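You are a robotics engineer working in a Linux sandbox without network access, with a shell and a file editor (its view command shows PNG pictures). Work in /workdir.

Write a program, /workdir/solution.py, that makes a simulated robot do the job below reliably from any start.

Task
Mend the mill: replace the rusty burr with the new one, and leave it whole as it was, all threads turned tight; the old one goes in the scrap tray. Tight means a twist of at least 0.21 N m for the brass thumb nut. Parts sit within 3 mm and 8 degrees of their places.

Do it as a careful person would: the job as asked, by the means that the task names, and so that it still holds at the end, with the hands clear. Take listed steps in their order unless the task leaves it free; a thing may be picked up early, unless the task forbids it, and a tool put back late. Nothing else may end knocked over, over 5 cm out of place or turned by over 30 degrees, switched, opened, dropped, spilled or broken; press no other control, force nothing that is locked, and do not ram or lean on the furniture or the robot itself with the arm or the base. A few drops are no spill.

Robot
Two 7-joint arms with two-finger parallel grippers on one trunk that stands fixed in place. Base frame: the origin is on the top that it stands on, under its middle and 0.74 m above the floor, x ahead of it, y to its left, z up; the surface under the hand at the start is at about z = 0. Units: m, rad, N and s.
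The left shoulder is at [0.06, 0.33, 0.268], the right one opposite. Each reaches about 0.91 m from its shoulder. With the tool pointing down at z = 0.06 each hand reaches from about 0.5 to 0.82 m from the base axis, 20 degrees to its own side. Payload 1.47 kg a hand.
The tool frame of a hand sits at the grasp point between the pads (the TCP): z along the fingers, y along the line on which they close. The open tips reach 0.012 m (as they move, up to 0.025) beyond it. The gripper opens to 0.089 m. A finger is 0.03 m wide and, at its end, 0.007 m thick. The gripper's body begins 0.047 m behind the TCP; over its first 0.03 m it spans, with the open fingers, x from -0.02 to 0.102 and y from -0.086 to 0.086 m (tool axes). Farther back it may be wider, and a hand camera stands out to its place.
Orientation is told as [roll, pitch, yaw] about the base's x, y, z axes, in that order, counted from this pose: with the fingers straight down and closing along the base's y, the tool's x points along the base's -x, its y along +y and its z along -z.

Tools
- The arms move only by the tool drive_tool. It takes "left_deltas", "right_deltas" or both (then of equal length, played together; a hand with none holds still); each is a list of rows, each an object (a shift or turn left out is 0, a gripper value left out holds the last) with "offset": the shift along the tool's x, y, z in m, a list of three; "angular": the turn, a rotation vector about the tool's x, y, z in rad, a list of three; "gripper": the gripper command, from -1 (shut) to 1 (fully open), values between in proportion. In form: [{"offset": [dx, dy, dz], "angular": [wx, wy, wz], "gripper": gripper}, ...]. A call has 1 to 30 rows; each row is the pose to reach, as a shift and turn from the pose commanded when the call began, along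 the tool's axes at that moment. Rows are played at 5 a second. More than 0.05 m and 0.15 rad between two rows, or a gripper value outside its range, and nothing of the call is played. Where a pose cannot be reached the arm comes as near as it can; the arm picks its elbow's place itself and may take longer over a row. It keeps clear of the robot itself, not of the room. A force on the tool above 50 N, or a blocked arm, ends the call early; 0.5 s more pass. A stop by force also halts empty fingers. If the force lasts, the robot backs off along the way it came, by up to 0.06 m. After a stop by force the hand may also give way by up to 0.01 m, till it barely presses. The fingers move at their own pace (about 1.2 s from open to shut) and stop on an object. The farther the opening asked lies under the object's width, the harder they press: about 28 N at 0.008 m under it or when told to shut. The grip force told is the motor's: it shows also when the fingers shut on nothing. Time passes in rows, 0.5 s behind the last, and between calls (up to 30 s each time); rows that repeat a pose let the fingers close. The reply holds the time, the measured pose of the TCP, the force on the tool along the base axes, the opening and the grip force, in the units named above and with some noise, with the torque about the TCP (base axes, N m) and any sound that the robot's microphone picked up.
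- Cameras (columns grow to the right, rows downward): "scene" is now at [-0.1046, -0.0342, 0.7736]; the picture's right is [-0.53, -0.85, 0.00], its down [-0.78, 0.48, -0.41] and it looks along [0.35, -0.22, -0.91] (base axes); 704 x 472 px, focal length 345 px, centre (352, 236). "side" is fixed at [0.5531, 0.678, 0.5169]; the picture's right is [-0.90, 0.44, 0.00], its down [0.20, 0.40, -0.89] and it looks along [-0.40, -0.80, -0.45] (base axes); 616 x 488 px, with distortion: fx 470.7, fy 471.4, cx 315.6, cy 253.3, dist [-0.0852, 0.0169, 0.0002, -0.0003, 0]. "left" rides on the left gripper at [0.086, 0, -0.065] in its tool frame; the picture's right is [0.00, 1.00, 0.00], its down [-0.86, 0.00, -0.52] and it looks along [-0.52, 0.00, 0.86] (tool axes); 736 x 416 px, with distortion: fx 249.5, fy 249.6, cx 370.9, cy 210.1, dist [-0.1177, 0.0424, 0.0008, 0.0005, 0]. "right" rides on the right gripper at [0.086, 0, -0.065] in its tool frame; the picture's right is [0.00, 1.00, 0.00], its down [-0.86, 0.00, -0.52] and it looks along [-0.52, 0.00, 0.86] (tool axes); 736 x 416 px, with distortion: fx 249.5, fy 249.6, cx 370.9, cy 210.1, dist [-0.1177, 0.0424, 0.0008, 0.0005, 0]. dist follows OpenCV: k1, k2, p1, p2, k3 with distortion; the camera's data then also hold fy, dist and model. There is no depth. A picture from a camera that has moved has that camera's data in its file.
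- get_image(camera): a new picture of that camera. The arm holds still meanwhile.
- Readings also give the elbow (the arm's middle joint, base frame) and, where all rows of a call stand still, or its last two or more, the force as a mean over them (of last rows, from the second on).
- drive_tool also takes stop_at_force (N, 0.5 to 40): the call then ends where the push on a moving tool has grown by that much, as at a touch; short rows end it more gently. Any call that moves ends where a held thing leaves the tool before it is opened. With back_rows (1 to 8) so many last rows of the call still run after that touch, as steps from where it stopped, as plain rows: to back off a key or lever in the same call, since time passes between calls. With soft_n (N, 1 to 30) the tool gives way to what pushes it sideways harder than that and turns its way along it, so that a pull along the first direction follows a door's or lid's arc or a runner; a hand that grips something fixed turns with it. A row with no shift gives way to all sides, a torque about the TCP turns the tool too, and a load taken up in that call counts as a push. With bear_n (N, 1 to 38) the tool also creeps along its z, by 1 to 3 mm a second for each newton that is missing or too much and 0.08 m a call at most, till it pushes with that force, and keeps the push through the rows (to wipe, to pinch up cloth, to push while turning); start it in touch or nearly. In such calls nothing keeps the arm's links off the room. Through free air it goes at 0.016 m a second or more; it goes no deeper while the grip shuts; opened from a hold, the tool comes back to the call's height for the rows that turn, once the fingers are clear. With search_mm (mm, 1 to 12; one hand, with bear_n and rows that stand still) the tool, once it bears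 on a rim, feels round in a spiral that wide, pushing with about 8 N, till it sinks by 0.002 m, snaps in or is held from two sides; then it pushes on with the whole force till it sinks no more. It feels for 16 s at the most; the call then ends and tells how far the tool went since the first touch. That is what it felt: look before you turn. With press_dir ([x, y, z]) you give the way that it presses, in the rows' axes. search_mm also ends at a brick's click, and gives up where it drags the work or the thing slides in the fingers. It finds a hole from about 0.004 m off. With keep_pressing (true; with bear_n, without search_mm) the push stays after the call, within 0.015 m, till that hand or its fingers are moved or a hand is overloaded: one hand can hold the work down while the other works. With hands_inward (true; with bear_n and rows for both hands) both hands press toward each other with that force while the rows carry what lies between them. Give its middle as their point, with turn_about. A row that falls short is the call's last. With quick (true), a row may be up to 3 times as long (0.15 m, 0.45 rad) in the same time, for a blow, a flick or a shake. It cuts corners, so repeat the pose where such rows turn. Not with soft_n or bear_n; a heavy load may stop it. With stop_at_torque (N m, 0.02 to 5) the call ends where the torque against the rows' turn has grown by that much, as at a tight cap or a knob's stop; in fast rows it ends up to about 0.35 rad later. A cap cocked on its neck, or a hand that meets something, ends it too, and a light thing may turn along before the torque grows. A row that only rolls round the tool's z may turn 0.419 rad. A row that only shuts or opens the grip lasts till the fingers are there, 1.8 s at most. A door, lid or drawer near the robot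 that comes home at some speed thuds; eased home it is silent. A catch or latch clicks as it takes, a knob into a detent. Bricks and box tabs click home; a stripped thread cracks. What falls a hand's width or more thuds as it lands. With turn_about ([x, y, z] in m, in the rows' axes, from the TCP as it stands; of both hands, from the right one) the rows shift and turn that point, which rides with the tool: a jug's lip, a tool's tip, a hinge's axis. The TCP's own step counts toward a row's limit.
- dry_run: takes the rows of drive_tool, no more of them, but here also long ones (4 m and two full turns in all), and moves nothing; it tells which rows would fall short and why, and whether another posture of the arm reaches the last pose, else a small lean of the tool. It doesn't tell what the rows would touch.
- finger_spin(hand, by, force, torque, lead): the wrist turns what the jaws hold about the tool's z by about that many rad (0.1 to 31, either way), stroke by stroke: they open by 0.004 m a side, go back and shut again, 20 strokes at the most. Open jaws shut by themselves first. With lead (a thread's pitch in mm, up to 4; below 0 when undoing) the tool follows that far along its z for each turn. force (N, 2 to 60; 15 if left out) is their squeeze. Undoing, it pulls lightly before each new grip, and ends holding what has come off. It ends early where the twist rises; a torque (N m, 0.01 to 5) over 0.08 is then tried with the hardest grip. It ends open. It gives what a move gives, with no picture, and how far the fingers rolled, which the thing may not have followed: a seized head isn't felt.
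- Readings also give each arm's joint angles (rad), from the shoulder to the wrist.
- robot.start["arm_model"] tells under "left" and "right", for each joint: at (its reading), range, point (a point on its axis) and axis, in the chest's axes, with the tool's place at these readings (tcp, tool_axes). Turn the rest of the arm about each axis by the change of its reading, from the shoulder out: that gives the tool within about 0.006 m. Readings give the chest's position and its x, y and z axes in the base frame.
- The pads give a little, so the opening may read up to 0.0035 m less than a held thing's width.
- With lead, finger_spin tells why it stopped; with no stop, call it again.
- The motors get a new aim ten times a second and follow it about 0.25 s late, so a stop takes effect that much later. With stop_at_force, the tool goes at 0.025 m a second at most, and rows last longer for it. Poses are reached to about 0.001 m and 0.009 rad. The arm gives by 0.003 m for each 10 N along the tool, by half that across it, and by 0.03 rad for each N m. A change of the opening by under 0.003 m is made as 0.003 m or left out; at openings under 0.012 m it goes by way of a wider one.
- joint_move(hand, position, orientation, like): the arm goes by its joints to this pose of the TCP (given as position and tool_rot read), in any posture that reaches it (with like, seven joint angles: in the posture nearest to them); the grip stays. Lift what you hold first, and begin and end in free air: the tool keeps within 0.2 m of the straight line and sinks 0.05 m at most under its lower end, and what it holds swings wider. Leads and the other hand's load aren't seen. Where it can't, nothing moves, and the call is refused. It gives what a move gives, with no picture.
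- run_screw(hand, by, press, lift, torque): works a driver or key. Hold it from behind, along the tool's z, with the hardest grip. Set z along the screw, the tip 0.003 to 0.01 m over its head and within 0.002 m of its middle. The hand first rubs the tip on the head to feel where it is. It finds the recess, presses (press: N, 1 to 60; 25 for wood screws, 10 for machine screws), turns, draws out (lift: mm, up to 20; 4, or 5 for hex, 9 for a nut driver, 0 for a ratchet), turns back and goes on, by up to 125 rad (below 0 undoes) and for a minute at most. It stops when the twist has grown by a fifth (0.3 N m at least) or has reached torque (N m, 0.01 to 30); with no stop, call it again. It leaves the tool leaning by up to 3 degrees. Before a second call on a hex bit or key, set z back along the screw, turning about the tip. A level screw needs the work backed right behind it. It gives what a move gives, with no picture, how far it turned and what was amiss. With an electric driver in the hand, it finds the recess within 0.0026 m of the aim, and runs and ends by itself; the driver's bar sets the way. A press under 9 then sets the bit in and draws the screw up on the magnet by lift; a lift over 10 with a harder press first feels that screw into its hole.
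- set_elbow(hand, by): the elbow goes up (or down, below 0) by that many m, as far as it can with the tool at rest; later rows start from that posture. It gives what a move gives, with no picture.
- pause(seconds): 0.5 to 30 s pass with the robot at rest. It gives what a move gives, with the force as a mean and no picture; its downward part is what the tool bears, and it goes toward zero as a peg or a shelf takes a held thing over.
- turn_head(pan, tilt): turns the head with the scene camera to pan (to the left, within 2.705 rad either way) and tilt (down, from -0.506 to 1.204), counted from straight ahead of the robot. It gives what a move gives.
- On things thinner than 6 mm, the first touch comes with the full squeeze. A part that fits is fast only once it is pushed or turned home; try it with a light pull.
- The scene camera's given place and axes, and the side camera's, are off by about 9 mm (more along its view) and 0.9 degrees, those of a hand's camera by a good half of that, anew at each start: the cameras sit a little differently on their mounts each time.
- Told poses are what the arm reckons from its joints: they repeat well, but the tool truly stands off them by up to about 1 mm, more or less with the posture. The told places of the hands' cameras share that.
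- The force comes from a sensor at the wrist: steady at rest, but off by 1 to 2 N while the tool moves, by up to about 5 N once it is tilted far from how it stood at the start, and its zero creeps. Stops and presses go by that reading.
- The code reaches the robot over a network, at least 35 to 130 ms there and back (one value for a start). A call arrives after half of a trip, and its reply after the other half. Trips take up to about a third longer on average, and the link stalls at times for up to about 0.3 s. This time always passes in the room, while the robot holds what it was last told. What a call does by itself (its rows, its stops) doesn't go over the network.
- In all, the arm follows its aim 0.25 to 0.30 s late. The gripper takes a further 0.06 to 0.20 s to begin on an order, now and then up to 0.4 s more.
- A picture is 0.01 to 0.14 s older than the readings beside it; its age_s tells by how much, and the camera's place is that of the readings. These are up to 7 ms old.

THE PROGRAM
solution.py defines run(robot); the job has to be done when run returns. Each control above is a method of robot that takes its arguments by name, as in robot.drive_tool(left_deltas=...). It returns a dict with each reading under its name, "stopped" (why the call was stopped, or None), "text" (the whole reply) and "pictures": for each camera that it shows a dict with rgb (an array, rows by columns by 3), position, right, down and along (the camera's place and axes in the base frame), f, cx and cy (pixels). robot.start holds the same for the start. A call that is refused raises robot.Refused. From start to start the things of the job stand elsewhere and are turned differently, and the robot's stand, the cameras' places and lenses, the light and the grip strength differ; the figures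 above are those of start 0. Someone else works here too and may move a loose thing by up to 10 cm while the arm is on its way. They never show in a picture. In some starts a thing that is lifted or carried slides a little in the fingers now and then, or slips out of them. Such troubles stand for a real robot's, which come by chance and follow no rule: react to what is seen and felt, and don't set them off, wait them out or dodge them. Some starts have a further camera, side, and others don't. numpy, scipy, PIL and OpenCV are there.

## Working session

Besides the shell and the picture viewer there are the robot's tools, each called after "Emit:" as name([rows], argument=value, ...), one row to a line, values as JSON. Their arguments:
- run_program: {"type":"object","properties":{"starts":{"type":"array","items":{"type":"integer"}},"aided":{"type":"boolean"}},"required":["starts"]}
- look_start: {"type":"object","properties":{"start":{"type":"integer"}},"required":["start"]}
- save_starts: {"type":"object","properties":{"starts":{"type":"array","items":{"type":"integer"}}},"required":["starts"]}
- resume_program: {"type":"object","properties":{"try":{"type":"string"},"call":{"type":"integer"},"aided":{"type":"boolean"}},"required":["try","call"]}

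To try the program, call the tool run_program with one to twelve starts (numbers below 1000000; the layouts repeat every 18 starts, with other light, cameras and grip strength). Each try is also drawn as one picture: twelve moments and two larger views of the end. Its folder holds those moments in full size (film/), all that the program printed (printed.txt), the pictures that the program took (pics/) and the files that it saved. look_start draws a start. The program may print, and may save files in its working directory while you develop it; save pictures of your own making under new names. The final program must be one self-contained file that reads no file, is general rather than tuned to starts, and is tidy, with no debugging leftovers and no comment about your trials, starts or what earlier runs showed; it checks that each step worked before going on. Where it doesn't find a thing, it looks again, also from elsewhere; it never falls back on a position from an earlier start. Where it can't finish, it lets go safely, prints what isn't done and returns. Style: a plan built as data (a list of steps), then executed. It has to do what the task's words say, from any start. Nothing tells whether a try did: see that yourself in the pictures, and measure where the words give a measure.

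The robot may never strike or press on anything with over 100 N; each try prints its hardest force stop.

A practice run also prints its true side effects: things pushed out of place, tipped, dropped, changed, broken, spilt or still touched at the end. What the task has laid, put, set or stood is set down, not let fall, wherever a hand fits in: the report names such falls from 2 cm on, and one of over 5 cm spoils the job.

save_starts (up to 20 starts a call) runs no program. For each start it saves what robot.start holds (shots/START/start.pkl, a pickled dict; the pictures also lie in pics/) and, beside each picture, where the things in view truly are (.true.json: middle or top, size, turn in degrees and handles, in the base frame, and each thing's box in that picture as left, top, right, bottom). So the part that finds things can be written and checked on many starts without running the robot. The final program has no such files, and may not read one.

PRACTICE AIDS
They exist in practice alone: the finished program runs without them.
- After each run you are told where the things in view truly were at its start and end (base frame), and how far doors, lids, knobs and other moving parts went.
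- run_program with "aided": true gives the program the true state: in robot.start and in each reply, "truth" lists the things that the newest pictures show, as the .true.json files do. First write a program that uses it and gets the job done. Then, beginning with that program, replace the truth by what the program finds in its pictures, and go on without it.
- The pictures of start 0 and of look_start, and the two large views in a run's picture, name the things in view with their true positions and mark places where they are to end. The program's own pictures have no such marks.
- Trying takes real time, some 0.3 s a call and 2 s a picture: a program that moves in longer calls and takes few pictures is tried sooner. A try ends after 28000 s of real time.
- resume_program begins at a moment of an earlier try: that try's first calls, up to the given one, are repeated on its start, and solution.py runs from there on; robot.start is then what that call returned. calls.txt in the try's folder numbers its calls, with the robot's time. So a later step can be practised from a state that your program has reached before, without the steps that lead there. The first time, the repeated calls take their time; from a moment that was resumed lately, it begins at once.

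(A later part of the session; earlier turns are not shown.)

```bash
cd /workdir; for d in runs/01[3-589]_start*; do grep -B1 -H -E '!! setback: the part slipped' $d/log.txt | grep -v '^--' | grep -v '!!' | sed 's/runs.//; s/.log.txt//' | cut -c1-190; done
```

```text
013_start15-[279]   #161 line/5 p(392.8,186.4,260.7) tw-0.01 ln(0.00,-0.00) F(-0.5,-0.1,0.4) Tz0.01 w0.0 q3=0.3 S 5: the held thing left the tool; the commanded pose is now
013_start15-[445]   #262 line/5 p(381.8,-387.6,251.5) tw0.04 ln(-0.00,-0.00) F(-0.6,0.2,0.3) Tz0.01 w0.0 q3=-0.1 S 5: the held thing left the tool; the commanded pose is now
013_start15-[669]   #391 travel/19 p(491.9,-197.7,240.4) tw-1.19 ln(-0.00,-0.00) F(-0.5,-0.1,0.4) Tz0.03 w0.0 q3=0.2 S 4: the held thing left the tool; the commanded pose is now
013_start3-[181]   #100 touch/5 p(187.4,16.1,213.7) tw2.69 ln(-0.00,-0.00) F(-0.4,-0.1,-0.3) Tz0.0 w0.0 q3=0.1 S 5: the held thing left the tool; the commanded pose is now
013_start3-[226]   #127 travel/10 p(528.6,-50.9,240.5) tw-0.03 ln(-0.12,0.19) F(-0.2,0.2,0.1) Tz0.02 w0.0 q3=0.3 S 10: the held thing left the tool; the commanded pose is no
014_start1-[294]   #176 touch/8 p(530.4,-133.9,56.4) tw1.39 ln(-0.00,-0.00) F(0.1,0.0,0.1) Tz0.02 w0.8 q3=0.2 S 7: the held thing left the tool; the commanded pose is now
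014_start3-[329]   #188 touch/8 p(480.6,-10.1,66.2) tw-0.09 ln(0.00,0.00) F(-0.2,0.1,0.3) Tz0.01 w0.0 q3=0.1 S 8: the held thing left the tool; the commanded pose is now
014_start3-[375]   #218 touch/8 p(533.5,9.9,69.3) tw-1.26 ln(0.15,0.05) F(-0.2,-0.2,0.0) Tz0.0 w0.0 q3=-0.1 S 8: the held thing left the tool; the commanded pose is now
014_start3-[463]   #271 glide/3 p(520.4,-95.9,145.4) tw-1.55 ln(0.45,0.01) F(-0.5,-0.1,-1.0) Tz-0.03 w0.0 q3=-0.2 S 3: the held thing left the tool; the commanded pose is now
015_start24-[314]   #173 touch/6 p(269.9,19.4,51.6) tw-0.05 ln(-0.00,-0.00) F(0.3,-0.3,0.0) Tz0.0 w0.0 q3=0.5 S 6: the held thing left the tool; the commanded pose is now
015_start24-[347]   #194 go/19 p(311.4,-71.2,175.8) tw1.17 ln(0.00,-0.01) F(-0.2,-0.5,-0.4) Tz0.02 w0.0 q3=0.3 S 9: the held thing left the tool; the commanded pose is now
015_start25-[290]   #156 go/24 p(524.9,-204.5,77.7) tw-1.04 ln(-0.00,-0.01) F(-0.5,0.3,0.1) Tz0.01 w0.0 q3=0.1 S 5: the held thing left the tool; the commanded pose is now
015_start27-[265]   #142 go/14 p(158.5,-766.6,121.0) tw0.00 ln(-0.00,0.31) F(0.4,0.8,-0.7) Tz0.03 w0.0 q3=-0.9 S 12: the held thing left the tool; the commanded pose is no
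015_start28-[300]   #156 touch/6 p(300.9,-534.9,56.1) tw1.36 ln(0.00,-0.00) F(0.0,0.1,-0.2) Tz-0.01 w27.2 q3=-0.7 
018_start200-[179]   #90 go/19 p(249.4,-79.2,52.0) tw-0.00 ln(-0.00,0.01) F(0.4,-0.1,-0.2) Tz0.01 w0.0 q3=0.7 S 19: the held thing left the tool; the commanded pose is no
018_start200-[252]   #134 touch/6 p(211.8,-55.7,59.6) tw-1.63 ln(-0.80,0.05) F(3.8,-0.2,0.0) Tz-0.24 w14.8 q3=2.5 S 6: the held thing left the tool; the commanded pose is now
018_start200-[490]   #264 touch/6 p(416.3,68.9,59.9) tw2.49 ln(-0.29,-0.35) F(2.3,0.5,1.2) Tz-0.01 w0.0 q3=-0.1 S 6: the held thing left the tool; the commanded pose is now
018_start200-[587]   #321 go/19 p(401.8,15.2,212.1) tw0.63 ln(-0.00,-0.00) F(-0.3,0.1,-0.5) Tz-0.02 w0.0 q3=0.0 S 6: the held thing left the tool; the commanded pose is now
018_start204-[261]   #132 go/21 p(331.3,-641.9,64.7) tw0.00 ln(-0.04,0.13) F(0.2,0.1,-0.3) Tz0.0 w0.0 q3=-0.2 S 21: the held thing left the tool; the commanded pose is no
018_start211-[203]   #108 go/18 p(445.0,-400.2,88.6) tw1.38 ln(-0.09,0.02) F(0.4,0.5,0.0) Tz0.0 w0.0 q3=-0.2 S 18: the held thing left the tool; the commanded pose is no
019_start215-[209]   #107 go/24 p(476.5,-54.2,91.5) tw-0.98 ln(0.08,0.01) F(-0.3,-0.3,-0.2) Tz-0.01 w0.0 q3=0.1 S 24: the held thing left the tool; the commanded pose is no
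019_start216-[424]   #202 touch/13 p(214.6,-95.4,225.4) tw0.07 ln(-0.26,-0.02) F(0.0,-0.1,0.5) Tz0.0 w0.0 q3=0.4 S 13: the held thing left the tool; the commanded pose is no
019_start221-[215]   #119 touch/17 p(313.6,-210.0,175.0) tw-0.03 ln(-0.00,-0.00) F(-0.6,0.1,-1.6) Tz0.01 w15.3 q3=0.2 S 6: the held thing left the tool; the commanded pose is now
019_start221-[221]   #124 go/24 p(364.8,-296.8,212.9) tw-0.03 ln(-0.00,-0.00) F(-0.5,0.4,0.0) Tz0.01 w0.0 q3=0.1 S 6: the held thing left the tool; the commanded pose is now
019_start221-[387]   #225 touch/6 p(461.4,-383.0,56.2) tw1.38 ln(0.00,-0.00) F(0.5,-0.1,0.3) Tz0.0 w0.8 q3=0.0 S 6: the held thing left the tool; the commanded pose is now
019_start221-[504]   #293 go/25 p(372.1,-308.0,179.0) tw-0.38 ln(-0.00,-0.00) F(0.0,0.2,0.0) Tz-0.01 w0.0 q3=0.5 S 7: the held thing left the tool; the commanded pose is now
```

```bash
cd /workdir; awk '/accident/{f=1} f' runs/019_start208/log.txt | cut -c1-175 | grep -vE 'views_from' | head -70; echo; awk '/accident/{f=1} f' runs/019_start215/log.txt | cut -c1-175 | grep -vE 'views_from' | head -70
```

```text
[202] ** accident crank at ['mill', 0.02, 0.01, 0.19, 0.0]
[205]   #105 go/10 p(259.9,-145.1,236.3) tw0.01 ln(-0.01,-0.00) F(-0.1,0.0,-0.8) Tz0.0 w33.3 q3=0.2 
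[206]   #106 touch/4 p(259.5,-144.2,217.1) tw0.00 ln(-0.01,-0.00) F(0.1,-0.4,-0.8) Tz0.0 w33.3 q3=0.2 
[208]   #107 set_jaws/1 p(259.5,-144.1,217.0) tw-0.00 ln(-0.01,-0.00) F(-0.2,-0.3,0.4) Tz-0.01 w69.7 q3=0.2 
[210]   #108 drop/0 p(259.5,-144.1,217.1) tw-0.00 ln(-0.01,-0.00) F(-0.1,-0.4,0.4) Tz-0.01 w69.7 q3=0.2 
[212]   #109 touch/6 p(259.4,-144.2,267.0) tw-0.01 ln(-0.01,-0.00) F(-0.4,0.2,0.1) Tz0.0 w69.7 q3=0.2 
[212] !! setback: (injected) the part slipped in the fingers
[214]   #110 set_jaws/1 p(259.4,-144.4,266.6) tw-0.01 ln(-0.01,-0.00) F(-0.4,0.2,0.1) Tz0.0 w0.0 q3=0.2 
[216]   #111 set_jaws/1 p(259.4,-144.4,266.5) tw-0.01 ln(-0.01,-0.00) F(-0.4,0.1,0.1) Tz0.0 w49.9 q3=0.2 
[226]     recognise crank (301,-157,59) y-177 t108 err(0.8,-0.4,0.3,-0.5,0.1) credit 0.59 24.9s
[260]     recognise crank (300,-157,59) y-176 t108 err(0.7,-0.3,0.1,-0.5,0.1) credit 0.62 22.1s
[285]   #131 set_jaws/1 p(248.7,-154.1,235.6) tw-0.80 ln(-0.00,-0.00) F(0.0,-0.5,0.4) Tz0.0 w41.1 q3=0.4 
[292]   #132 go/30 p(176.7,-147.1,228.8) tw1.69 ln(-0.74,-0.36) F(-0.1,-0.1,0.2) Tz0.01 w41.1 q3=0.6 
[293]   #133 go/4 p(169.9,-147.2,227.3) tw1.94 ln(-0.82,-0.40) F(0.1,-0.1,0.2) Tz0.01 w41.1 q3=0.6 
[293]   #134 pic 19 confirm
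[293]     track crank (309,-148,59) y-180 t108 err(9.6,10.5,0.1,-3.9,0.1) credit 0.02 0.1s
[293] !! setback: the crank is not where it was
[294]   #135 set_jaws/1 p(170.0,-147.1,227.3) tw1.94 ln(-0.82,-0.40) F(0.1,-0.1,0.1) Tz0.0 w59.3 q3=0.6 
[306]     recognise crank (291,-151,52) y166 t49 err(5.1,-2.1,3.0,-18.3,-59.4) credit 0.18 19.8s
[306]     recognise crank (302,-148,60) y-158 t108 err(1.6,4.4,1.1,18.0,0.2) credit 0.43 19.3s
[343]     recognise crank (300,-157,59) y-177 t108 err(0.4,-0.3,0.2,-0.7,0.1) credit 0.60 22.9s
[368]   #155 set_jaws/1 p(248.2,-154.5,235.6) tw0.80 ln(-0.00,-0.00) F(-0.1,0.0,0.0) Tz0.0 w41.1 q3=-0.1 
[373]   #156 go/21 p(170.2,-147.6,228.1) tw1.94 ln(-0.81,-0.40) F(0.1,-0.1,0.2) Tz0.01 w41.1 q3=0.5 
[373]   #157 pic 26 confirm
[373]     track crank (309,-149,59) y180 t108 err(9.0,9.6,0.2,-4.4,0.1) credit 0.04 0.1s
[373] !! setback: the crank is not where it was
[375]   #158 set_jaws/1 p(170.3,-147.7,228.0) tw1.94 ln(-0.81,-0.40) F(0.1,-0.1,0.2) Tz0.01 w59.3 q3=0.5 
[387]     recognise crank (287,-154,50) y-157 t54 err(3.1,4.8,2.0,18.6,-54.2) credit 0.28 18.9s
[387]     recognise crank (302,-148,59) y-158 t108 err(1.3,4.4,0.4,18.3,-0.2) credit 0.43 20.5s
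[424]     recognise crank (300,-157,59) y-177 t108 err(0.7,-0.1,0.4,-0.6,0.1) credit 0.58 20.9s
[448]   #178 set_jaws/1 p(247.4,-154.1,236.0) tw0.80 ln(-0.00,-0.01) F(-0.2,0.0,0.2) Tz0.01 w41.1 q3=-0.1 
[452]   #179 go/21 p(169.6,-146.7,228.2) tw1.94 ln(-0.82,-0.40) F(-0.1,-0.2,0.0) Tz0.03 w41.1 q3=0.5 
[452]   #180 pic 33 confirm
[452]     track crank (309,-149,59) y180 t108 err(9.2,9.2,0.4,-4.0,0.1) credit 0.03 0.2s
[452] !! setback: the crank is not where it was
[454]   #181 set_jaws/1 p(169.6,-146.7,228.2) tw1.94 ln(-0.82,-0.40) F(-0.1,-0.1,-0.1) Tz0.03 w59.3 q3=0.5 
[465]     recognise crank (291,-153,52) y-157 t53 err(4.6,5.2,3.0,19.0,-55.2) credit 0.28 18.2s
[465]     recognise crank (302,-148,60) y-158 t108 err(1.4,4.2,0.5,17.7,0.1) credit 0.43 15.9s
[502]     recognise crank (300,-157,58) y-177 t108 err(0.7,-0.4,-0.0,-0.6,0.1) credit 0.58 19.0s
[524]   #201 set_jaws/1 p(247.3,-154.3,235.8) tw0.80 ln(-0.00,-0.00) F(-0.4,-0.1,0.1) Tz0.02 w41.1 q3=-0.2 
[528]   #202 go/20 p(179.3,-149.1,238.7) tw1.99 ln(-0.66,-0.37) F(-0.1,-0.2,0.0) Tz0.03 w41.1 q3=0.3 
[528]   #203 pic 40 confirm
[528]     track crank (303,-159,58) y-179 t108 err(2.9,-0.9,-0.0,-3.0,0.1) credit 0.26 0.1s
[533]   #204 touch/17 p(236.3,-152.6,180.6) tw2.15 ln(-0.59,-0.47) F(-0.4,-0.4,0.2) Tz0.06 w41.1 q3=0.1 
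[533]   #205 pic 41 confirm
[533]     track crank (310,-150,58) y177 t108 err(11.1,10.6,-0.0,-7.0,0.1) credit 0.02 0.2s
[533] !! setback: the crank is not where it was
[534]   #206 set_jaws/1 p(236.1,-152.4,180.6) tw2.14 ln(-0.59,-0.47) F(-0.1,-0.6,0.1) Tz0.07 w59.3 q3=0.1 
[536]   #207 touch/6 p(235.8,-152.5,210.4) tw2.14 ln(-0.59,-0.47) F(-0.2,-0.4,0.1) Tz0.06 w59.3 q3=0.1 
[546]     recognise crank (291,-154,53) y-157 t54 err(4.7,5.2,3.7,19.2,-53.6) credit 0.29 19.3s
[546]     recognise crank (302,-148,60) y-158 t108 err(1.3,4.4,0.7,18.1,-0.0) credit 0.41 17.3s
[546]     recognise crank (289,-153,55) y170 t47 err(7.3,-2.8,8.0,-13.8,-60.9) credit 0.20 17.5s
[584]     recognise crank (301,-157,59) y-177 t108 err(0.9,-0.1,0.4,-0.9,0.1) credit 0.60 21.0s
[607]   #227 set_jaws/1 p(250.0,-153.7,235.7) tw0.81 ln(0.00,-0.00) F(-0.3,-0.3,0.0) Tz0.0 w41.1 q3=-0.3 
[612]   #228 go/21 p(171.9,-146.6,228.0) tw1.94 ln(-0.81,-0.40) F(-0.1,-0.1,0.0) Tz0.02 w41.1 q3=0.4 
[612]   #229 pic 48 confirm
[612]     track crank (298,-151,59) y-172 t108 err(-2.3,3.0,0.4,3.7,0.1) credit 0.00 0.1s
[612] !! setback: the crank is not where it was
[614]   #230 set_jaws/1 p(170.8,-146.4,228.0) tw1.94 ln(-0.81,-0.40) F(-0.1,-0.1,-0.2) Tz0.03 w59.3 q3=0.4 
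[625]     recognise crank (301,-156,59) y-176 t108 err(0.9,0.1,0.4,0.2,0.3) credit 0.59 17.1s
[651]     recognise crank (301,-157,59) y-177 t108 err(0.8,-0.2,0.5,-0.6,0.1) credit 0.59 18.2s
[672]   #250 set_jaws/1 p(249.3,-153.8,236.5) tw0.81 ln(-0.00,-0.01) F(-0.3,-0.1,-0.2) Tz0.01 w41.1 q3=-0.3 
[677]   #251 go/21 p(171.2,-146.6,228.5) tw1.94 ln(-0.81,-0.40) F(-0.1,-0.3,-0.2) Tz0.05 w41.1 q3=0.3 
[677]   #252 pic 55 confirm
[677]     track crank (309,-148,59) y-178 t108 err(9.0,9.9,0.5,-2.4,0.1) credit 0.04 0.2s
[677] !! setback: the crank is not where it was
[678]   #253 set_jaws/1 p(171.2,-146.6,228.5) tw1.94 ln(-0.82,-0.40) F(-0.1,-0.1,0.0) Tz0.02 w59.3 q3=0.3 
[690]     recognise crank (287,-155,50) y-157 t55 err(2.9,4.6,1.8,19.0,-53.0) credit 0.29 18.9s
[690]     recognise crank (302,-148,60) y-158 t108 err(1.8,4.6,0.8,18.3,0.3) credit 0.42 14.6s
[690]     recognise crank (289,-153,54) y171 t46 err(7.3,-2.7,7.3,-13.4,-61.8) credit 0.17 16.6s

[323] ** accident crank at ['mill', -0.07, -0.02, 0.16, 0.0]
[328]   #174 go/20 p(174.2,158.1,216.7) tw1.87 ln(1.09,0.33) F(0.7,-3.8,0.4) Tz-0.49 w23.2 q3=0.3 
[330]   #175 touch/5 p(174.3,157.8,196.4) tw1.87 ln(1.09,0.33) F(0.6,-3.7,0.9) Tz-0.47 w23.2 q3=0.3 
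[331]   #176 set_jaws/1 p(174.3,157.8,196.6) tw1.87 ln(1.08,0.33) F(0.5,-3.6,1.3) Tz-0.46 w69.6 q3=0.3 
[333]   #177 drop/0 p(174.3,157.8,196.6) tw1.87 ln(1.08,0.33) F(0.5,-3.9,1.5) Tz-0.49 w69.6 q3=0.3 
[335]   #178 touch/5 p(173.9,158.3,246.7) tw1.86 ln(1.09,0.33) F(0.6,-3.6,1.4) Tz-0.45 w69.9 q3=0.3 
[335] !! setback: (injected) the part slipped in the fingers
[337]   #179 set_jaws/1 p(173.9,158.3,246.7) tw1.86 ln(1.09,0.34) F(0.8,-4.0,1.3) Tz-0.51 w0.0 q3=0.3 
[339]   #180 set_jaws/1 p(173.9,158.3,246.7) tw1.86 ln(1.09,0.34) F(0.7,-4.0,1.4) Tz-0.5 w49.3 q3=0.3 
[349]     recognise crank (212,187,21) y-121 t106 err(0.6,-0.1,0.2,-0.2,0.6) credit 0.69 6.0s
[365]     recognise crank (212,187,20) y-121 t106 err(0.6,0.3,0.2,-0.0,0.7) credit 0.64 8.1s
[365]   #199 dry right hand would fall short: row 3, 4, 5, 6, 7, 8 (row 3: the arm would meet the other arm; short by 0.01 m and 0.122 rad; no clear posture reaches the last p
[365]   #200 dry right hand would fall short: row 3, 4, 5, 6, 7 (row 3: the arm would meet the other arm; short by 0.012 m and 0.157 rad; no clear posture reaches the last pos
[365]   #201 dry right hand would fall short: row 3, 4, 5, 6, 7 (row 3: the arm would meet the other arm; short by 0.007 m and 0.122 rad; another posture of the arm reaches th
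[365]   #202 dry right hand would fall short: row 4, 5, 6 (row 4: the arm would meet the other arm; short by 0.074 m and 0.0 rad; another posture of the arm reaches the last p
[365]   #203 dry right hand would fall short: row 9, 10, 11, 12, 13, 14, 15, 16 (row 9: the arm would meet the other arm; short by 0.004 m and 0.227 rad; no clear posture reac
[376]   #205 set_jaws/1 p(146.8,133.1,172.4) tw1.60 ln(-0.00,-0.00) F(-0.1,0.0,-0.6) Tz0.0 w41.2 q3=0.4 
[378]   #206 go/6 p(147.5,134.3,147.6) tw1.22 ln(0.00,0.02) F(0.1,0.1,-0.8) Tz0.0 w41.2 q3=0.4 
[378]   #207 pic 37 confirm
[378]     track crank (212,187,20) y-121 t106 err(1.2,0.2,-0.3,-0.2,0.7) credit 0.57 0.2s
[382]   #208 touch/16 p(148.2,133.1,67.1) tw1.22 ln(0.00,0.01) F(0.0,0.0,-0.6) Tz0.0 w41.2 q3=0.4 
[382]   #209 pic 38 confirm
[382]     track crank (213,188,20) y-121 t106 err(1.8,0.5,-0.3,0.0,0.7) credit 0.51 0.2s
[384]   #210 touch/9 p(148.6,133.9,43.0) tw1.22 ln(-0.00,0.01) F(0.2,0.4,0.3) Tz0.02 w41.2 q3=0.3 S 8: the force on the tool changed by as much as was asked; 
[384] !! setback: the fingers did not get hold of the crank
[386]   #211 set_jaws/1 p(148.2,133.3,43.0) tw1.22 ln(0.00,0.01) F(0.1,0.0,-0.7) Tz0.0 w59.2 q3=0.3 
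[389]   #212 touch/10 p(148.6,133.5,92.7) tw1.22 ln(-0.00,0.01) F(0.2,0.1,-0.9) Tz-0.01 w59.2 q3=0.3 
[398]     recognise crank (211,187,20) y-121 t104 err(0.4,0.1,0.5,-0.0,-1.3) credit 0.67 5.7s
[415]     recognise crank (211,187,20) y-121 t106 err(0.5,-0.0,0.2,-0.0,0.6) credit 0.65 6.3s
[415]   #231 dry right hand would fall short: row 3, 4, 5, 6, 7 (row 3: the arm would meet the other arm; short by 0.011 m and 0.157 rad; no clear posture reaches the last pos
[415]   #232 dry right hand would fall short: row 3, 4, 5, 6, 7, 8 (row 3: the arm would meet the other arm; short by 0.01 m and 0.122 rad; no clear posture reaches the last p
[415]   #233 dry right hand would fall short: row 3, 4, 5, 6, 7 (row 3: the arm would meet the other arm; short by 0.006 m and 0.105 rad; another posture of the arm reaches th
[415]   #234 dry right hand would fall short: row 4, 5, 6 (row 4: the arm would meet the other arm; short by 0.068 m and 0.0 rad; another posture of the arm reaches the last p
[424]   #236 set_jaws/1 p(147.1,133.0,173.7) tw1.60 ln(-0.00,0.01) F(0.2,-0.1,-0.8) Tz0.0 w41.2 q3=0.3 
[425]   #237 go/6 p(142.1,137.1,148.1) tw1.21 ln(0.01,0.02) F(0.3,0.4,-0.8) Tz0.01 w41.2 q3=0.3 
[425]   #238 pic 45 confirm
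[425]     track crank (212,187,20) y-121 t106 err(1.1,0.1,-0.2,-0.1,0.6) credit 0.58 0.1s
[429]   #239 touch/16 p(142.7,135.7,67.7) tw1.21 ln(0.01,0.02) F(0.2,-0.3,-0.5) Tz0.0 w41.2 q3=0.2 
[429]   #240 pic 46 confirm
[429]     track crank (212,187,20) y-121 t106 err(1.5,0.1,-0.2,0.0,0.6) credit 0.53 0.1s
[432]   #241 touch/9 p(142.4,136.1,43.0) tw1.20 ln(0.00,0.01) F(-0.3,0.3,0.6) Tz0.01 w41.2 q3=0.2 S 8: the force on the tool changed by as much as was asked; 
[432] !! setback: the fingers did not get hold of the crank
[433]   #242 set_jaws/1 p(142.6,135.9,43.3) tw1.21 ln(0.01,0.02) F(0.1,-0.4,0.5) Tz-0.03 w59.2 q3=0.2 
[436]   #243 touch/10 p(142.7,135.7,92.7) tw1.21 ln(0.01,0.02) F(0.5,0.0,-0.6) Tz-0.01 w59.2 q3=0.3 
[445]     recognise crank (211,187,22) y-121 t104 err(0.3,0.1,1.4,0.0,-1.2) credit 0.61 7.5s
[464]     recognise crank (212,187,21) y-121 t106 err(0.7,0.1,0.7,-0.0,0.7) credit 0.62 5.5s
[464]   #262 dry right hand would fall short: row 3, 4, 5, 6, 7 (row 3: the arm would meet the other arm; short by 0.011 m and 0.14 rad; no clear posture reaches the last pose
[464]   #263 dry right hand would fall short: row 3, 4, 5, 6, 7, 8 (row 3: the arm would meet the other arm; short by 0.009 m and 0.105 rad; no clear posture reaches the last 
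[464]   #264 dry right hand would fall short: row 3, 4, 5, 6, 7 (row 3: the arm would meet the other arm; short by 0.004 m and 0.07 rad; another posture of the arm reaches the
[464]   #265 dry right hand would fall short: row 4, 5, 6 (row 4: the arm would meet the other arm; short by 0.084 m and 0.0 rad; another posture of the arm reaches the last p
[472]   #267 set_jaws/1 p(146.0,132.2,174.4) tw1.60 ln(0.00,0.01) F(0.2,0.1,-0.8) Tz0.0 w41.2 q3=0.3 
[474]   #268 go/6 p(137.5,138.2,148.3) tw1.20 ln(0.01,0.02) F(0.4,-0.1,-0.9) Tz0.0 w41.2 q3=0.3 
[474]   #269 pic 53 confirm
[474]     track crank (212,187,20) y-121 t106 err(1.1,-0.0,-0.1,0.0,0.7) credit 0.60 0.2s
[478]   #270 touch/16 p(137.3,136.7,68.6) tw1.20 ln(0.01,0.02) F(0.3,0.0,-0.6) Tz0.0 w41.2 q3=0.2 
[478]   #271 pic 54 confirm
[478]     track crank (212,187,20) y-121 t106 err(1.4,0.2,-0.1,0.0,0.7) credit 0.57 0.1s
[480]   #272 touch/9 p(137.5,137.2,43.1) tw1.20 ln(0.00,0.01) F(-0.1,-0.5,0.7) Tz-0.03 w41.2 q3=0.2 S 8: the force on the tool changed by as much as was asked; 
[480] !! setback: the fingers did not get hold of the crank
[482]   #273 set_jaws/1 p(137.0,137.0,43.6) tw1.20 ln(0.01,0.02) F(1.4,-0.3,0.4) Tz0.0 w59.2 q3=0.2 
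[484]   #274 touch/10 p(137.3,136.9,93.4) tw1.20 ln(0.01,0.02) F(0.3,0.2,-1.1) Tz0.0 w59.2 q3=0.2 
[494]     recognise crank (212,188,21) y-121 t104 err(0.6,0.5,1.2,-0.1,-1.4) credit 0.65 7.7s
[512]     recognise crank (212,187,21) y-121 t106 err(0.7,0.1,0.5,-0.0,0.9) credit 0.61 6.9s
[512]   #293 dry right hand would fall short: row 3, 4, 5, 6, 7 (row 3: the arm would meet the other arm; short by 0.011 m and 0.157 rad; no clear posture reaches the last pos
[512]   #294 dry right hand would fall short: row 3, 4, 5, 6, 7, 8 (row 3: the arm would meet the other arm; short by 0.01 m and 0.122 rad; no clear posture reaches the last p
[512]   #295 dry right hand would fall short: row 3, 4, 5, 6, 7 (row 3: the arm would meet the other arm; short by 0.009 m and 0.122 rad; another posture of the arm reaches th
[512]   #296 dry right hand would fall short: row 8, 9, 10, 11, 12, 13, 14, 15, 16 (row 8: the arm would meet the other arm; short by 0.001 m and 0.07 rad; no clear posture re
[522]   #298 set_jaws/1 p(147.9,133.2,174.3) tw1.60 ln(0.00,0.00) F(0.3,0.2,-0.9) Tz0.01 w41.2 q3=0.2 
[524]   #299 go/7 p(144.8,135.4,154.9) tw1.22 ln(-0.13,0.07) F(0.3,0.5,-0.7) Tz-0.02 w41.2 q3=0.1 
[524]   #300 pic 61 confirm
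```

```bash
cd /workdir; cat src/c_view.py; cat dev/show.py dev/off.py
```

```text
# ------------------------------------------------------------------ pictures

class Camera:
    """What is learnt about the hand camera: its place on the tool and how it renders the table."""

    def __init__(self):
        self.mount = None
        self.table = None


class View:
    """One picture of the hand camera, with the tool's pose and opening at that moment."""

    def __init__(self, camera, picture, tool, opening):
        self.camera, self.tool, self.opening = camera, tool, opening
        self.rgb = cv2.GaussianBlur(picture["rgb"].astype(np.float32), (0, 0), 0.6)
        self.focal = np.array([picture["f"], picture.get("fy", picture["f"])])
        self.centre = np.array([picture["cx"], picture["cy"]])
        self.dist = picture.get("dist", (0, 0, 0, 0, 0))
        if camera.mount is None:
            axes = np.column_stack([picture["right"], picture["down"], picture["along"]])
            camera.mount = tool.inverse() @ Pose(picture["position"], turn(rotvec(axes)))
            ahead = grid(np.linspace(-0.2, 0.1, 30), np.linspace(-0.25, 0.25, 50), [0]) + tool.at_height(0).p
            camera.table = np.percentile(self.read(self.rgb, self.project(ahead)), 65, axis=0)

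    @property
    def eye(self):
        return self.tool @ self.camera.mount

    def project(self, points, mount=None):
        q = (self.tool @ (mount or self.camera.mount)).to_local(points)
        x, y = (q[..., i] / np.maximum(q[..., 2], 1e-3) for i in (0, 1))
        k1, k2, p1, p2, k3 = self.dist
        r2 = np.minimum(x * x + y * y, 9.0)
        gain = 1 + r2 * (k1 + r2 * (k2 + r2 * k3))
        return np.stack([x * gain + 2 * p1 * x * y + p2 * (r2 + 2 * x * x),
                         y * gain + 2 * p2 * x * y + p1 * (r2 + 2 * y * y)], -1) * self.focal + self.centre

    @staticmethod
    def read(image, pixels):
        columns, rows = (np.clip(pixels[..., i] + 0.5, 0, image.shape[1 - i] - 1).astype(int) for i in (0, 1))
        return image[rows, columns]

    def clear(self):
        """1 where the picture shows the room, 0 where the hand covers it and along its border."""
        mask = np.zeros(self.rgb.shape[:2], np.uint8)
        mask[4:round(0.87 * len(mask)), 4:-4] = 1
        for solid in finger_boxes(self.opening):
            pixels = self.project(self.tool.to_world(solid.corners)).clip(-5000, 5000)
            cv2.fillConvexPoly(mask, cv2.convexHull(pixels.round().astype(np.int32)), 0)
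        return cv2.erode(mask, np.ones((5, 5))).astype(np.float32)

    @cached_property
    def colours(self):
        """How well each pixel fits each colour, judged against the table's."""
        logs = np.log((self.rgb + 6) / (self.camera.table + 6)).astype(np.float32)
        light, red, blue = logs[..., 1], logs[..., 0] - logs[..., 1], logs[..., 2] - logs[..., 1]
        coarse = ndimage.percentile_filter(light[::8, ::8], 65, size=11)
        shade = light - cv2.resize(cv2.blur(coarse, (5, 5)), light.shape[::-1])
        neutral = ramp(abs(red + 0.02), 0.12, 0.07) * ramp(blue, -0.14, -0.07)
        steel = neutral * ramp(light, -1.2, -0.85) * np.maximum(ramp(shade, -0.08, -0.25), ramp(blue, 0.04, 0.1))
        brown = ramp(light, -0.5, -0.7) * ramp(red, 0.7, 0.58) * ramp(blue, 0.1, 0.03) * ramp(blue, -0.5, -0.35)
        return {
            "table": ramp(abs(red), 0.08, 0.04) * ramp(abs(blue), 0.09, 0.05) * ramp(light, -0.75, -0.55),
            "brass": ramp(blue, -0.3, -0.45),
            "wood": ramp(abs(red - 0.18), 0.13, 0.08) * ramp(abs(blue + 0.21), 0.17, 0.1) * ramp(light, -1.2, -0.9),
            "black": ramp(light, -0.6, -0.9) * ramp(red, 0.14, 0.06),
            "dark": ramp(light, -0.6, -0.9) * ramp(red, 0.5, 0.38),
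            "red": ramp(red, 0.42, 0.52) * ramp(light, -1.7, -1.3),
            "rust": brown * ramp(red - 0.1 * light, 0.3, 0.43),
            "steel": steel,
            "grey": np.maximum(steel, 0.6 * neutral),
        }

    @cached_property
    def grain(self):
        """The direction of the edges at each pixel, as cosine and sine of twice their normal's angle."""
        root = cv2.GaussianBlur(np.sqrt(self.rgb), (0, 0), 0.6)
        dy, dx = np.gradient(root, axis=(0, 1))
        xx, yy, xy = (dx * dx).sum(2), (dy * dy).sum(2), (dx * dy).sum(2)
        return cv2.GaussianBlur(np.dstack([xx - yy, 2 * xy]) / (xx + yy + 0.15)[..., None], (0, 0), 1.2)

    def shows(self, points, others):
        """Whether the bodies leave each point in view."""
        shown = np.ones(len(points), bool)
        for shape, pose in others:
            shown &= ~shape.hides(pose.to_local(points), pose.to_local(self.eye.p))
        return shown

    def patch(self, colour, point, radius):
        """The middle of the patch of this colour that lies next to where the point shows."""
        rows, columns = np.nonzero(self.colours[colour] * self.clear() > 0.5)
        pixels, middle = np.column_stack([columns, rows]), self.project(point)
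        size = self.focal[0] * radius / np.linalg.norm(point - self.eye.p)
        for widening in (2.5, 2, 1.5, 1.2, 1.2):
            near = np.linalg.norm(pixels - middle, axis=1) < widening * size
            if near.sum() < 0.2 * size ** 2:
                return None
            middle = pixels[near].mean(0)
        return middle

    def outline(self, shape, pose, others=()):
        """The contour points of a shape that the others leave in view, their pixels and normals."""
        eye = self.eye.p
        step = np.linalg.norm(eye - pose.to_world(shape.middle)) / self.focal[0] * max(2.5, 50 * shape.radius)
        points, tangents = shape.contour(pose.to_local(eye), step)
        points, tangents = pose.to_world(points), tangents @ pose.R.T
        shown = self.shows(points, others)
        points, tangents = points[shown], tangents[shown]
        pixels = self.project(points)
        return points, pixels, unit(self.project(points + 1e-4 * tangents) - pixels)[:, ::-1] * (1, -1)

    def nearest_edges(self, pixels, normals, reach):
        """How far along each normal the best edge lies, and how sure it is."""
        s = np.arange(-reach - 1, reach + 1.01, 0.25)
        line = pixels[:, None] + s[:, None] * normals[:, None]
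        beside = (normals[:, ::-1] * (1, -1))[:, None]
        profile = sum(cv2.remap(self.rgb, (line + k * beside).astype(np.float32), None, cv2.INTER_LINEAR,
                                borderMode=cv2.BORDER_REPLICATE) for k in (-1, 0, 1)) / 3
        slope, s = np.linalg.norm(profile[:, 4:] - profile[:, :-4], axis=2), s[2:-2]
        before, here, after = slope[:, :-2], slope[:, 1:-1], slope[:, 2:]
        peaks = np.where((here > before) & (here >= after), here, 0)
        best = np.argmax(np.sqrt(peaks) / (1 + (s[1:-1] / reach) ** 2), axis=1)
        before, here, after, peak = (a[np.arange(len(best)), best] for a in (before, here, after, peaks))
        vertex = np.clip((before - after) / (2 * (before - 2 * here + after) - 1e-6), -0.5, 0.5)
        return s[best + 1] + 0.25 * vertex, ramp(peak, 3, 15)


# ------------------------------------------------------------------ finding things in pictures

ON_TABLE = np.array([0.01, 0.01, 0, 0, 0, 0.3])                 # how far a fit may shift and turn a thing
ANYHOW = np.array([0.01, 0.01, 0.01, 0.3, 0.3, 0.3])
IN_HAND = np.array([0.008, 0.0005, 0.008, 0.01, 0.1, 0.1])
ON_SPINDLE = np.array([0.0005, 0.0005, 0.005, 0, 0, 0.3])
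SAGGING = np.array([0.001, 0.001, 0.005, 0.03, 0.1, 0.3])
MOUNT_PLAY = np.array([0.005, 0.005, 0.007, 0.008, 0.008, 0.008])


def nudge(x):
    return Pose(x[:3], turn(x[3:6]))


def fit(views, bodies, frame, play, others=(), reaches=(5, 3, 2, 1.5), calibrate=False):
    """Draws a rigid group of (shape, pose) onto the edges in the views, within the play along the frame's axes.

    Returns the first body's new pose and the share of the outline that meets an edge.
    With calibrate, the camera's mount is corrected as well.
    """
    camera, play = views[0].camera, np.concatenate([play, MOUNT_PLAY * calibrate])
    mount, x, free, masks = camera.mount, np.zeros(12), np.flatnonzero(play), [v.clear() for v in views]

    def motion(y):
        return frame @ nudge(y * play) @ frame.inverse()

    for reach in reaches:
        moved, rows, misses, weights = motion(x), [], [], []
        placed = [(shape, moved @ pose) for shape, pose in bodies]
        trials = [(motion(y) @ moved.inverse(), mount @ nudge((y * play)[6:])) for y in x + 0.01 * np.eye(12)[free]]
        for view, mask in zip(views, masks):
            found = [view.outline(*body, placed[:i] + placed[i + 1:] + list(others)) for i, body in enumerate(placed)]
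            points, pixels, normals = (np.vstack(a) for a in zip(*found))
            points, pixels, normals = (a[view.read(mask, pixels) > 0] for a in (points, pixels, normals))
            if len(points):
                miss, weight = view.nearest_edges(pixels, normals, reach)
                rows.append(np.column_stack([((view.project(m.to_world(points), c) - pixels) * normals).sum(1) / 0.01
                                             for m, c in trials]))
                misses.append(miss)
                weights.append(weight)
        if sum(map(len, misses)) < 15:
            return bodies[0][1], 0.0
        slopes, miss, weight, step = np.vstack(rows), np.concatenate(misses), np.concatenate(weights), 0 * x[free]
        for _ in range(4):
            w = weight ** 2 / (1 + ((miss - slopes @ step) * 3 / reach) ** 2)
            step = np.linalg.solve(slopes.T * w @ slopes + np.eye(len(free)), slopes.T @ (w * miss) - x[free])
        x[free] += step
        camera.mount = mount @ nudge((x * play)[6:])
    return motion(x) @ bodies[0][1], float(np.mean(weight * np.exp(-(miss - slopes @ step) ** 2)))


def centre_on_nut(views, mill):
    """Corrects the mill's place and the camera's mount roughly, by where the brass of the nut shows."""
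    camera, nut = views[0].camera, mill.to_world((SEAT[NUT] + 0.011) * UP)
    seen = [(view, pixel) for view in views if (pixel := view.patch("brass", nut, 0.016)) is not None]

    def misses(x):
        mount, point = camera.mount @ nudge(x[:6] * MOUNT_PLAY), nut + 0.02 * np.append(x[6:], 0)
        return np.concatenate([x] + [view.project(point, mount) - pixel for view, pixel in seen])

    x = optimize.least_squares(misses, np.zeros(8), loss="soft_l1").x
    camera.mount = camera.mount @ nudge(x[:6] * MOUNT_PLAY)
    return mill.shifted(0.02 * np.append(x[6:], 0))


def likeness(views, masks, bodies, shifts, others=(), edges=True):
    """For each shift of the bodies, how well the views show their colours and outlines (about 0 to 1)."""
    sums = {}

    def add(key, values, seen):
        sums[key] = sums.get(key, 0) + np.array([(values * seen).sum(1), seen.sum(1) + 0.1 * seen.shape[1]])

    for view, mask in zip(views, masks):
        middle = bodies[0][1].to_world(bodies[0][0].middle)
        moves = (view.project(middle + shifts) - view.project(middle))[:, None]
        for shape, pose in bodies:
            for colour, points in shape.filling.items():
                points = pose.to_world(points[::1 + len(points) // 60])
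                pixels = view.project(points) + moves
                add(colour, view.read(view.colours[colour], pixels), view.read(mask, pixels) * view.shows(points, others))
            if edges:
                _, pixels, normals = view.outline(shape, pose, others)
                doubled = np.column_stack([normals[:, 0] ** 2 - normals[:, 1] ** 2, 2 * normals.prod(1)])
                add("edges", (view.read(view.grain, pixels + moves) * doubled).sum(2), view.read(mask, pixels + moves))
    shares = {key: 1.1 * total / count for key, (total, count) in sums.items()}
    outline = shares.pop("edges", None)
    colour = np.mean(list(shares.values()), axis=0)
    return (colour + outline) / 2 if edges else colour


def table_places(z, step):
    return grid(np.arange(-0.15, 0.88, step), np.arange(-0.98, 0.6, step), [z])


def sightings(views, thing, places, others, count, doubt=0.0):
    """Those of the places where the views best show the thing's mark amid other colours."""
    colour, _, radius = thing.mark
    total, seen = np.zeros(len(places)), np.zeros(len(places))
    for view in views:
        mask = view.clear()
        image = cv2.blur(view.colours[colour] * mask, (3, 3))
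        shown = np.flatnonzero(view.read(mask, view.project(places)) * view.shows(places, others))
        inside = view.read(image, view.project(places[shown, None] + ring(0.55 * radius, 0, 5))).mean(1)
        marked = shown[inside > 0.1]
        around = view.read(image, view.project(places[marked, None] + ring(3 * radius, 0, 10)))
        total[marked] += np.sqrt(np.clip(inside[inside > 0.1] - np.sort(around)[:, 6], 0, 1))
        seen[shown] += 1
    score, best = total / (seen + 0.5) - doubt, []
    while len(best) < count and score.max() > 0.25:
        best.append(places[score.argmax()])
        score[np.linalg.norm(places - best[-1], axis=1) < 0.02 + radius] = 0
    return best


def shortlist(views, bodies, seeds, shifts, count, edges=True, weight=lambda pose: 1):
    """The seed poses that are most like the views, each at its best shift."""
    masks, ranked = [view.clear() for view in views], []
    for seed in seeds:
        scores = likeness(views, masks, bodies(seed), shifts, edges=edges)
        pose = seed.shifted(shifts[scores.argmax()])
        ranked.append((-scores.max() * weight(pose), pose))
    return [pose for _, pose in cheapest(ranked, count)]


def judged_fit(views, thing, seed, play, others, axes=None):
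    """Fits the thing from a seed; returns its pose, and how well edges and colours bear that out."""
    pose, quality = fit(views, thing.body(seed), Pose(seed.to_world(thing.pivot), axes), play, others)
    colour = likeness(views, [view.clear() for view in views], thing.body(pose), np.zeros((1, 3)), others, edges=False)
    return pose, quality * math.sqrt(colour[0])


def track(views, thing, pose, play, others, axes=np.eye(3)):
    """Measures a thing that should be near this pose, within the play along the axes."""
    spin = 0.35 if thing.period == math.pi / 3 else 0.06
    shifts = grid(*(np.arange(-4, 5) * 0.25 * p if p > 0.002 else [0] for p in play[:3])) @ axes.T
    turns = grid([0], [0, -0.1, 0.1] if play[4] else [0], [0, -spin, spin] if thing.period else [0])
    seeds = [pose.turned(axes @ by, pose.to_world(thing.pivot)) for by in turns]
    fits = [judged_fit(views, thing, seed, play, others, axes) for seed in shortlist(views, thing.body, seeds, shifts, 3)]
    return max(fits, key=lambda pair: pair[1])


def attitudes(thing):
    """Turns that cover all the ways in which a thing can stand or lie."""
    if not thing.grips:
        return [turn(spin * UP) for spin in np.arange(0, thing.period, 0.12)]
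    return [turn(tilt * level(way)) @ turn(spin * UP)
            for tilt in np.linspace(0, math.pi, 11)
            for way in np.linspace(0, 2 * math.pi, max(1, round(20 * math.sin(tilt))), endpoint=False)
            for spin in np.arange(0, max(thing.period, 0.1), 0.32 if thing is CRANK else 0.53)]


def recognise(views, thing, place, others, hints=()):
    """Measures a thing whose mark was sighted near the place, however it lies; it has to rest on something."""
    low, steps = place[2] < MILL_TOP, np.arange(-4, 5) * max(0.0035, thing.shape.radius / 20)
    coarse = grid(steps[1::3], steps[1::3], [0]) if low else np.zeros((1, 3))
    fine = grid(steps, steps, [0] if low else steps)

    def support(pose, tolerance=0.012, most=1.0):
        space = clearance(pose.to_world(thing.shape.corners), others) if thing.grips else 0
        return 1 / (1 + (min(space, most) / tolerance) ** 2)

    def judged(seed):
        pose, credit = judged_fit(views, thing, seed, ANYHOW if thing.grips else ON_TABLE, others)
        return pose, credit * support(pose, 0.005, 1.0 if low else 0.002)

    seeds, best = [Pose(place - R @ thing.mark[1], R) for R in attitudes(thing)], list(hints)
    if low:
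        seeds = [seed.raised(-seed.to_world(thing.shape.corners)[:, 2].min()) for seed in seeds]
        seeds = [seed for seed in seeds if seed.to_world(thing.mark[1])[2] < place[2] + 0.025]
    for least, most, count in ((0, 0.2, 2), (0.2, 2.6, 7), (2.6, 4, 2)):
        band = [seed for seed in seeds if least <= seed.tilt < most]
        band = shortlist(views, thing.body, band, coarse, 30 * count, edges=False)
        band = shortlist(views, thing.body, band, fine, 5 * count, weight=support)
        best += shortlist(views, thing.body, band, fine, count, weight=support)
    return judged(max(map(judged, best), key=lambda pair: pair[1])[0])


def whole_mill(pose):
    return MILL.body(pose) + CRANK.body(pose.raised(SEAT[CRANK])) + NUT.body(pose.raised(SEAT[NUT]))


def spot_mill(views):
    """The rough pose of the mill with its crank and nut on, or None."""
    places = sightings(views, MILL, table_places(MILL.mark[1][2], 0.008), (), 3)
    seeds = [standing(x, y, 0, yaw) for x, y, _ in places for yaw in np.arange(0, 2 * math.pi, 0.15)]
    steps = np.arange(-8, 9) * 0.005
    return next(iter(shortlist(views, whole_mill, seeds, grid(steps, steps, [0]), 1, edges=False)), None)


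class Table:
    """How much bare table there is round each point, leaving aside the things of the job."""
    STEP = 0.01
    AXES = np.arange(-0.2, 0.95, STEP), np.arange(-1.05, 0.7, STEP)
    CELLS = grid(*AXES, [0])

    def __init__(self, views=(), bodies=()):
        self.votes, self.seen = np.zeros(len(self.CELLS)), np.full(len(self.CELLS), 0.1)
        self.learn(views, bodies)

    def learn(self, views, bodies):
        for view in views:
            pixels = view.project(self.CELLS)
            shown = view.read(view.clear(), pixels) * view.shows(self.CELLS, bodies)
            self.votes += shown * view.read(cv2.blur(view.colours["table"], (3, 3)), pixels)
            self.seen += shown
        for shape, pose in bodies:
            beneath = shape.distance(pose.to_local(self.CELLS)) < 0.03
            self.votes[beneath] = self.seen[beneath] = 10
        bare = ndimage.median_filter((self.votes / self.seen).reshape([len(axis) for axis in self.AXES]), 3) > 0.6
        bare = ndimage.binary_opening(bare, iterations=3)
        self.rooms = (ndimage.distance_transform_edt(bare) - ndimage.distance_transform_edt(~bare)) * self.STEP

    def room(self, points):
        """The distance to the nearest other thing or edge; negative within them."""
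        index = [(np.asarray(points)[..., i] - axis[0]) / self.STEP for i, axis in enumerate(self.AXES)]
        return ndimage.map_coordinates(self.rooms, np.reshape(index, (2, -1)), order=1, mode="nearest")
import pickle,glob,cv2,sys,numpy as np
run=sys.argv[1]; ims=[]
for n in map(int,sys.argv[2:]):
    f=glob.glob(f'/workdir/runs/{run}/x_{n:03d}_*.pkl')[0]; d=pickle.load(open(f,'rb')); im=d['pic']['rgb'][:,:,::-1].copy(); cv2.putText(im,str(n),(5,20),0,0.7,(0,255,255),2); ims.append(im)
    print(n,[(t['name'][-5:],t.get('centre'),t.get('yaw'),t.get('tilt')) for t in d['truth'] or [] if t['name'] in('brass thumb nut','mill crank','rusty burr','new burr')])
if len(ims)%2: ims.append(ims[0]*0)
cv2.imwrite('/workdir/v/m.png',np.vstack([np.hstack(ims[i:i+2]) for i in range(0,len(ims),2)]))
import glob, pickle, os, time, sys
for f in sorted(glob.glob('/workdir/src/[a-f]_*.py')): exec(compile(open(f).read(), f, 'exec'))
np.set_printoptions(precision=1, suppress=True, linewidth=200)
TN = {NUT: 'brass thumb nut', CRANK: 'mill crank', OLD_BURR: 'rusty burr', NEW_BURR: 'new burr', MILL: 'coffee mill', TRAY: 'scrap tray'}
def rpyR(r): return Rotation.from_euler('xyz', r).as_matrix() @ FINGERS_DOWN
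def load(cam, f):
    d = pickle.load(open(f, 'rb')); s = d['last']
    v = View(cam, d['pic'], Pose(s['right_position'], rpyR(s['right_tool_rot'])), s['right_width'])
    v.name = f.split('/')[-1][2:-4]; v.truth = {t['name']: t for t in d['truth'] or []}; v.last = s; return v
def files(run, *tags): return [f for t in tags for f in sorted(glob.glob(f'/workdir/runs/{run}/x_*{t}.pkl'))]
def true(v, th):
    t = v.truth.get(TN[th])
    if not t: return None
    R = turn(math.radians(t['yaw']) * UP); return Pose(np.array(t['centre']) - R @ MID[th], R)
MID = {NUT: (0, 0, 0.0085), CRANK: (0.038, 0, 0.021), OLD_BURR: (0, 0, 0.0285), NEW_BURR: (0, 0, 0.0285), MILL: (0, 0, 0.083), TRAY: (0, 0, 0.0125)}
def err(ps, v, th):
    t = v.truth[TN[th]]
    return np.r_[(ps.to_world(MID[th]) - t['centre']) * 1000, math.degrees(wrap(ps.yaw - math.radians(t['yaw']), th.period)) if th.period else 0, math.degrees(ps.tilt) - t['tilt']]
def draw(v, bodies, ctr=None, half=75, sc=2.5, mask=True, txt=''):
    c = v.project(bodies[0][1].to_world(bodies[0][0].middle) if ctr is None else ctr); x0 = int(np.clip(c[0] - half, 0, 736 - 2 * half)); y0 = int(np.clip(c[1] - half, 0, 416 - 2 * half))
    im = 255 * (v.rgb / 255) ** 0.7
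    if mask: im[..., 2] += 50 * (1 - v.clear())
    im = cv2.resize(im[y0:y0 + 2 * half, x0:x0 + 2 * half].clip(0, 255).astype(np.uint8), None, fx=sc, fy=sc, interpolation=cv2.INTER_CUBIC)
    for i, b in enumerate(bodies):
        for u in (v.outline(*b, bodies[:i] + bodies[i + 1:])[1] - (x0, y0) + 0.5) * sc - 0.5: cv2.circle(im, tuple(np.round(u * 8).astype(int).clip(-9999, 99999)), 7, (0, 255, 0), -1, cv2.LINE_AA, 3)
    cv2.putText(im, v.name + ' ' + txt, (4, 14), 0, 0.45, (255, 255, 0)); return im[:, :, ::-1]
def sheet(ims, cols, out='/workdir/v/m.png'):
    ims = list(ims)
    while len(ims) % cols: ims.append(ims[0] * 0)
    cv2.imwrite(out, np.vstack([np.hstack(ims[i:i + cols]) for i in range(0, len(ims), cols)]))
STARTS = [0, 1, 2, 3, 5, 8, 9, 10, 12, 13, 15, 16]
def whole(m): return [(MILL.shape, m), (CRANK.shape, m.raised(0.14)), (NUT.shape, m.raised(0.154))]
def cams():
    out = {}
    for s, (p, R, t, mp, my) in pickle.load(open('/workdir/dev/cams.pkl', 'rb')).items():
        c = Camera(); c.mount = Pose(p, R); c.table = t; out[s] = c, standing(*mp, my)
    return out
BY = {t.name: t for t in TN}
def state(run, step='survey'):
    d = pickle.load(open(f'/workdir/runs/{run}/state_{step}.pkl', 'rb')); c = Camera(); c.mount = Pose(*d['mount']); c.table = d['table']
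    return c, {BY[k]: Pose(*v) for k, v in d['where'].items()}, d
def pic(cam, run, n): return load(cam, glob.glob(f'/workdir/runs/{run}/x_{n:03d}_*.pkl')[0])
def scene_of(run, step):
    cam, where, d = state(run, step); sc = Scene(); sc.where = where; sc.table.rooms = d['rooms']; sc.wall = 0.72; return cam, sc
```

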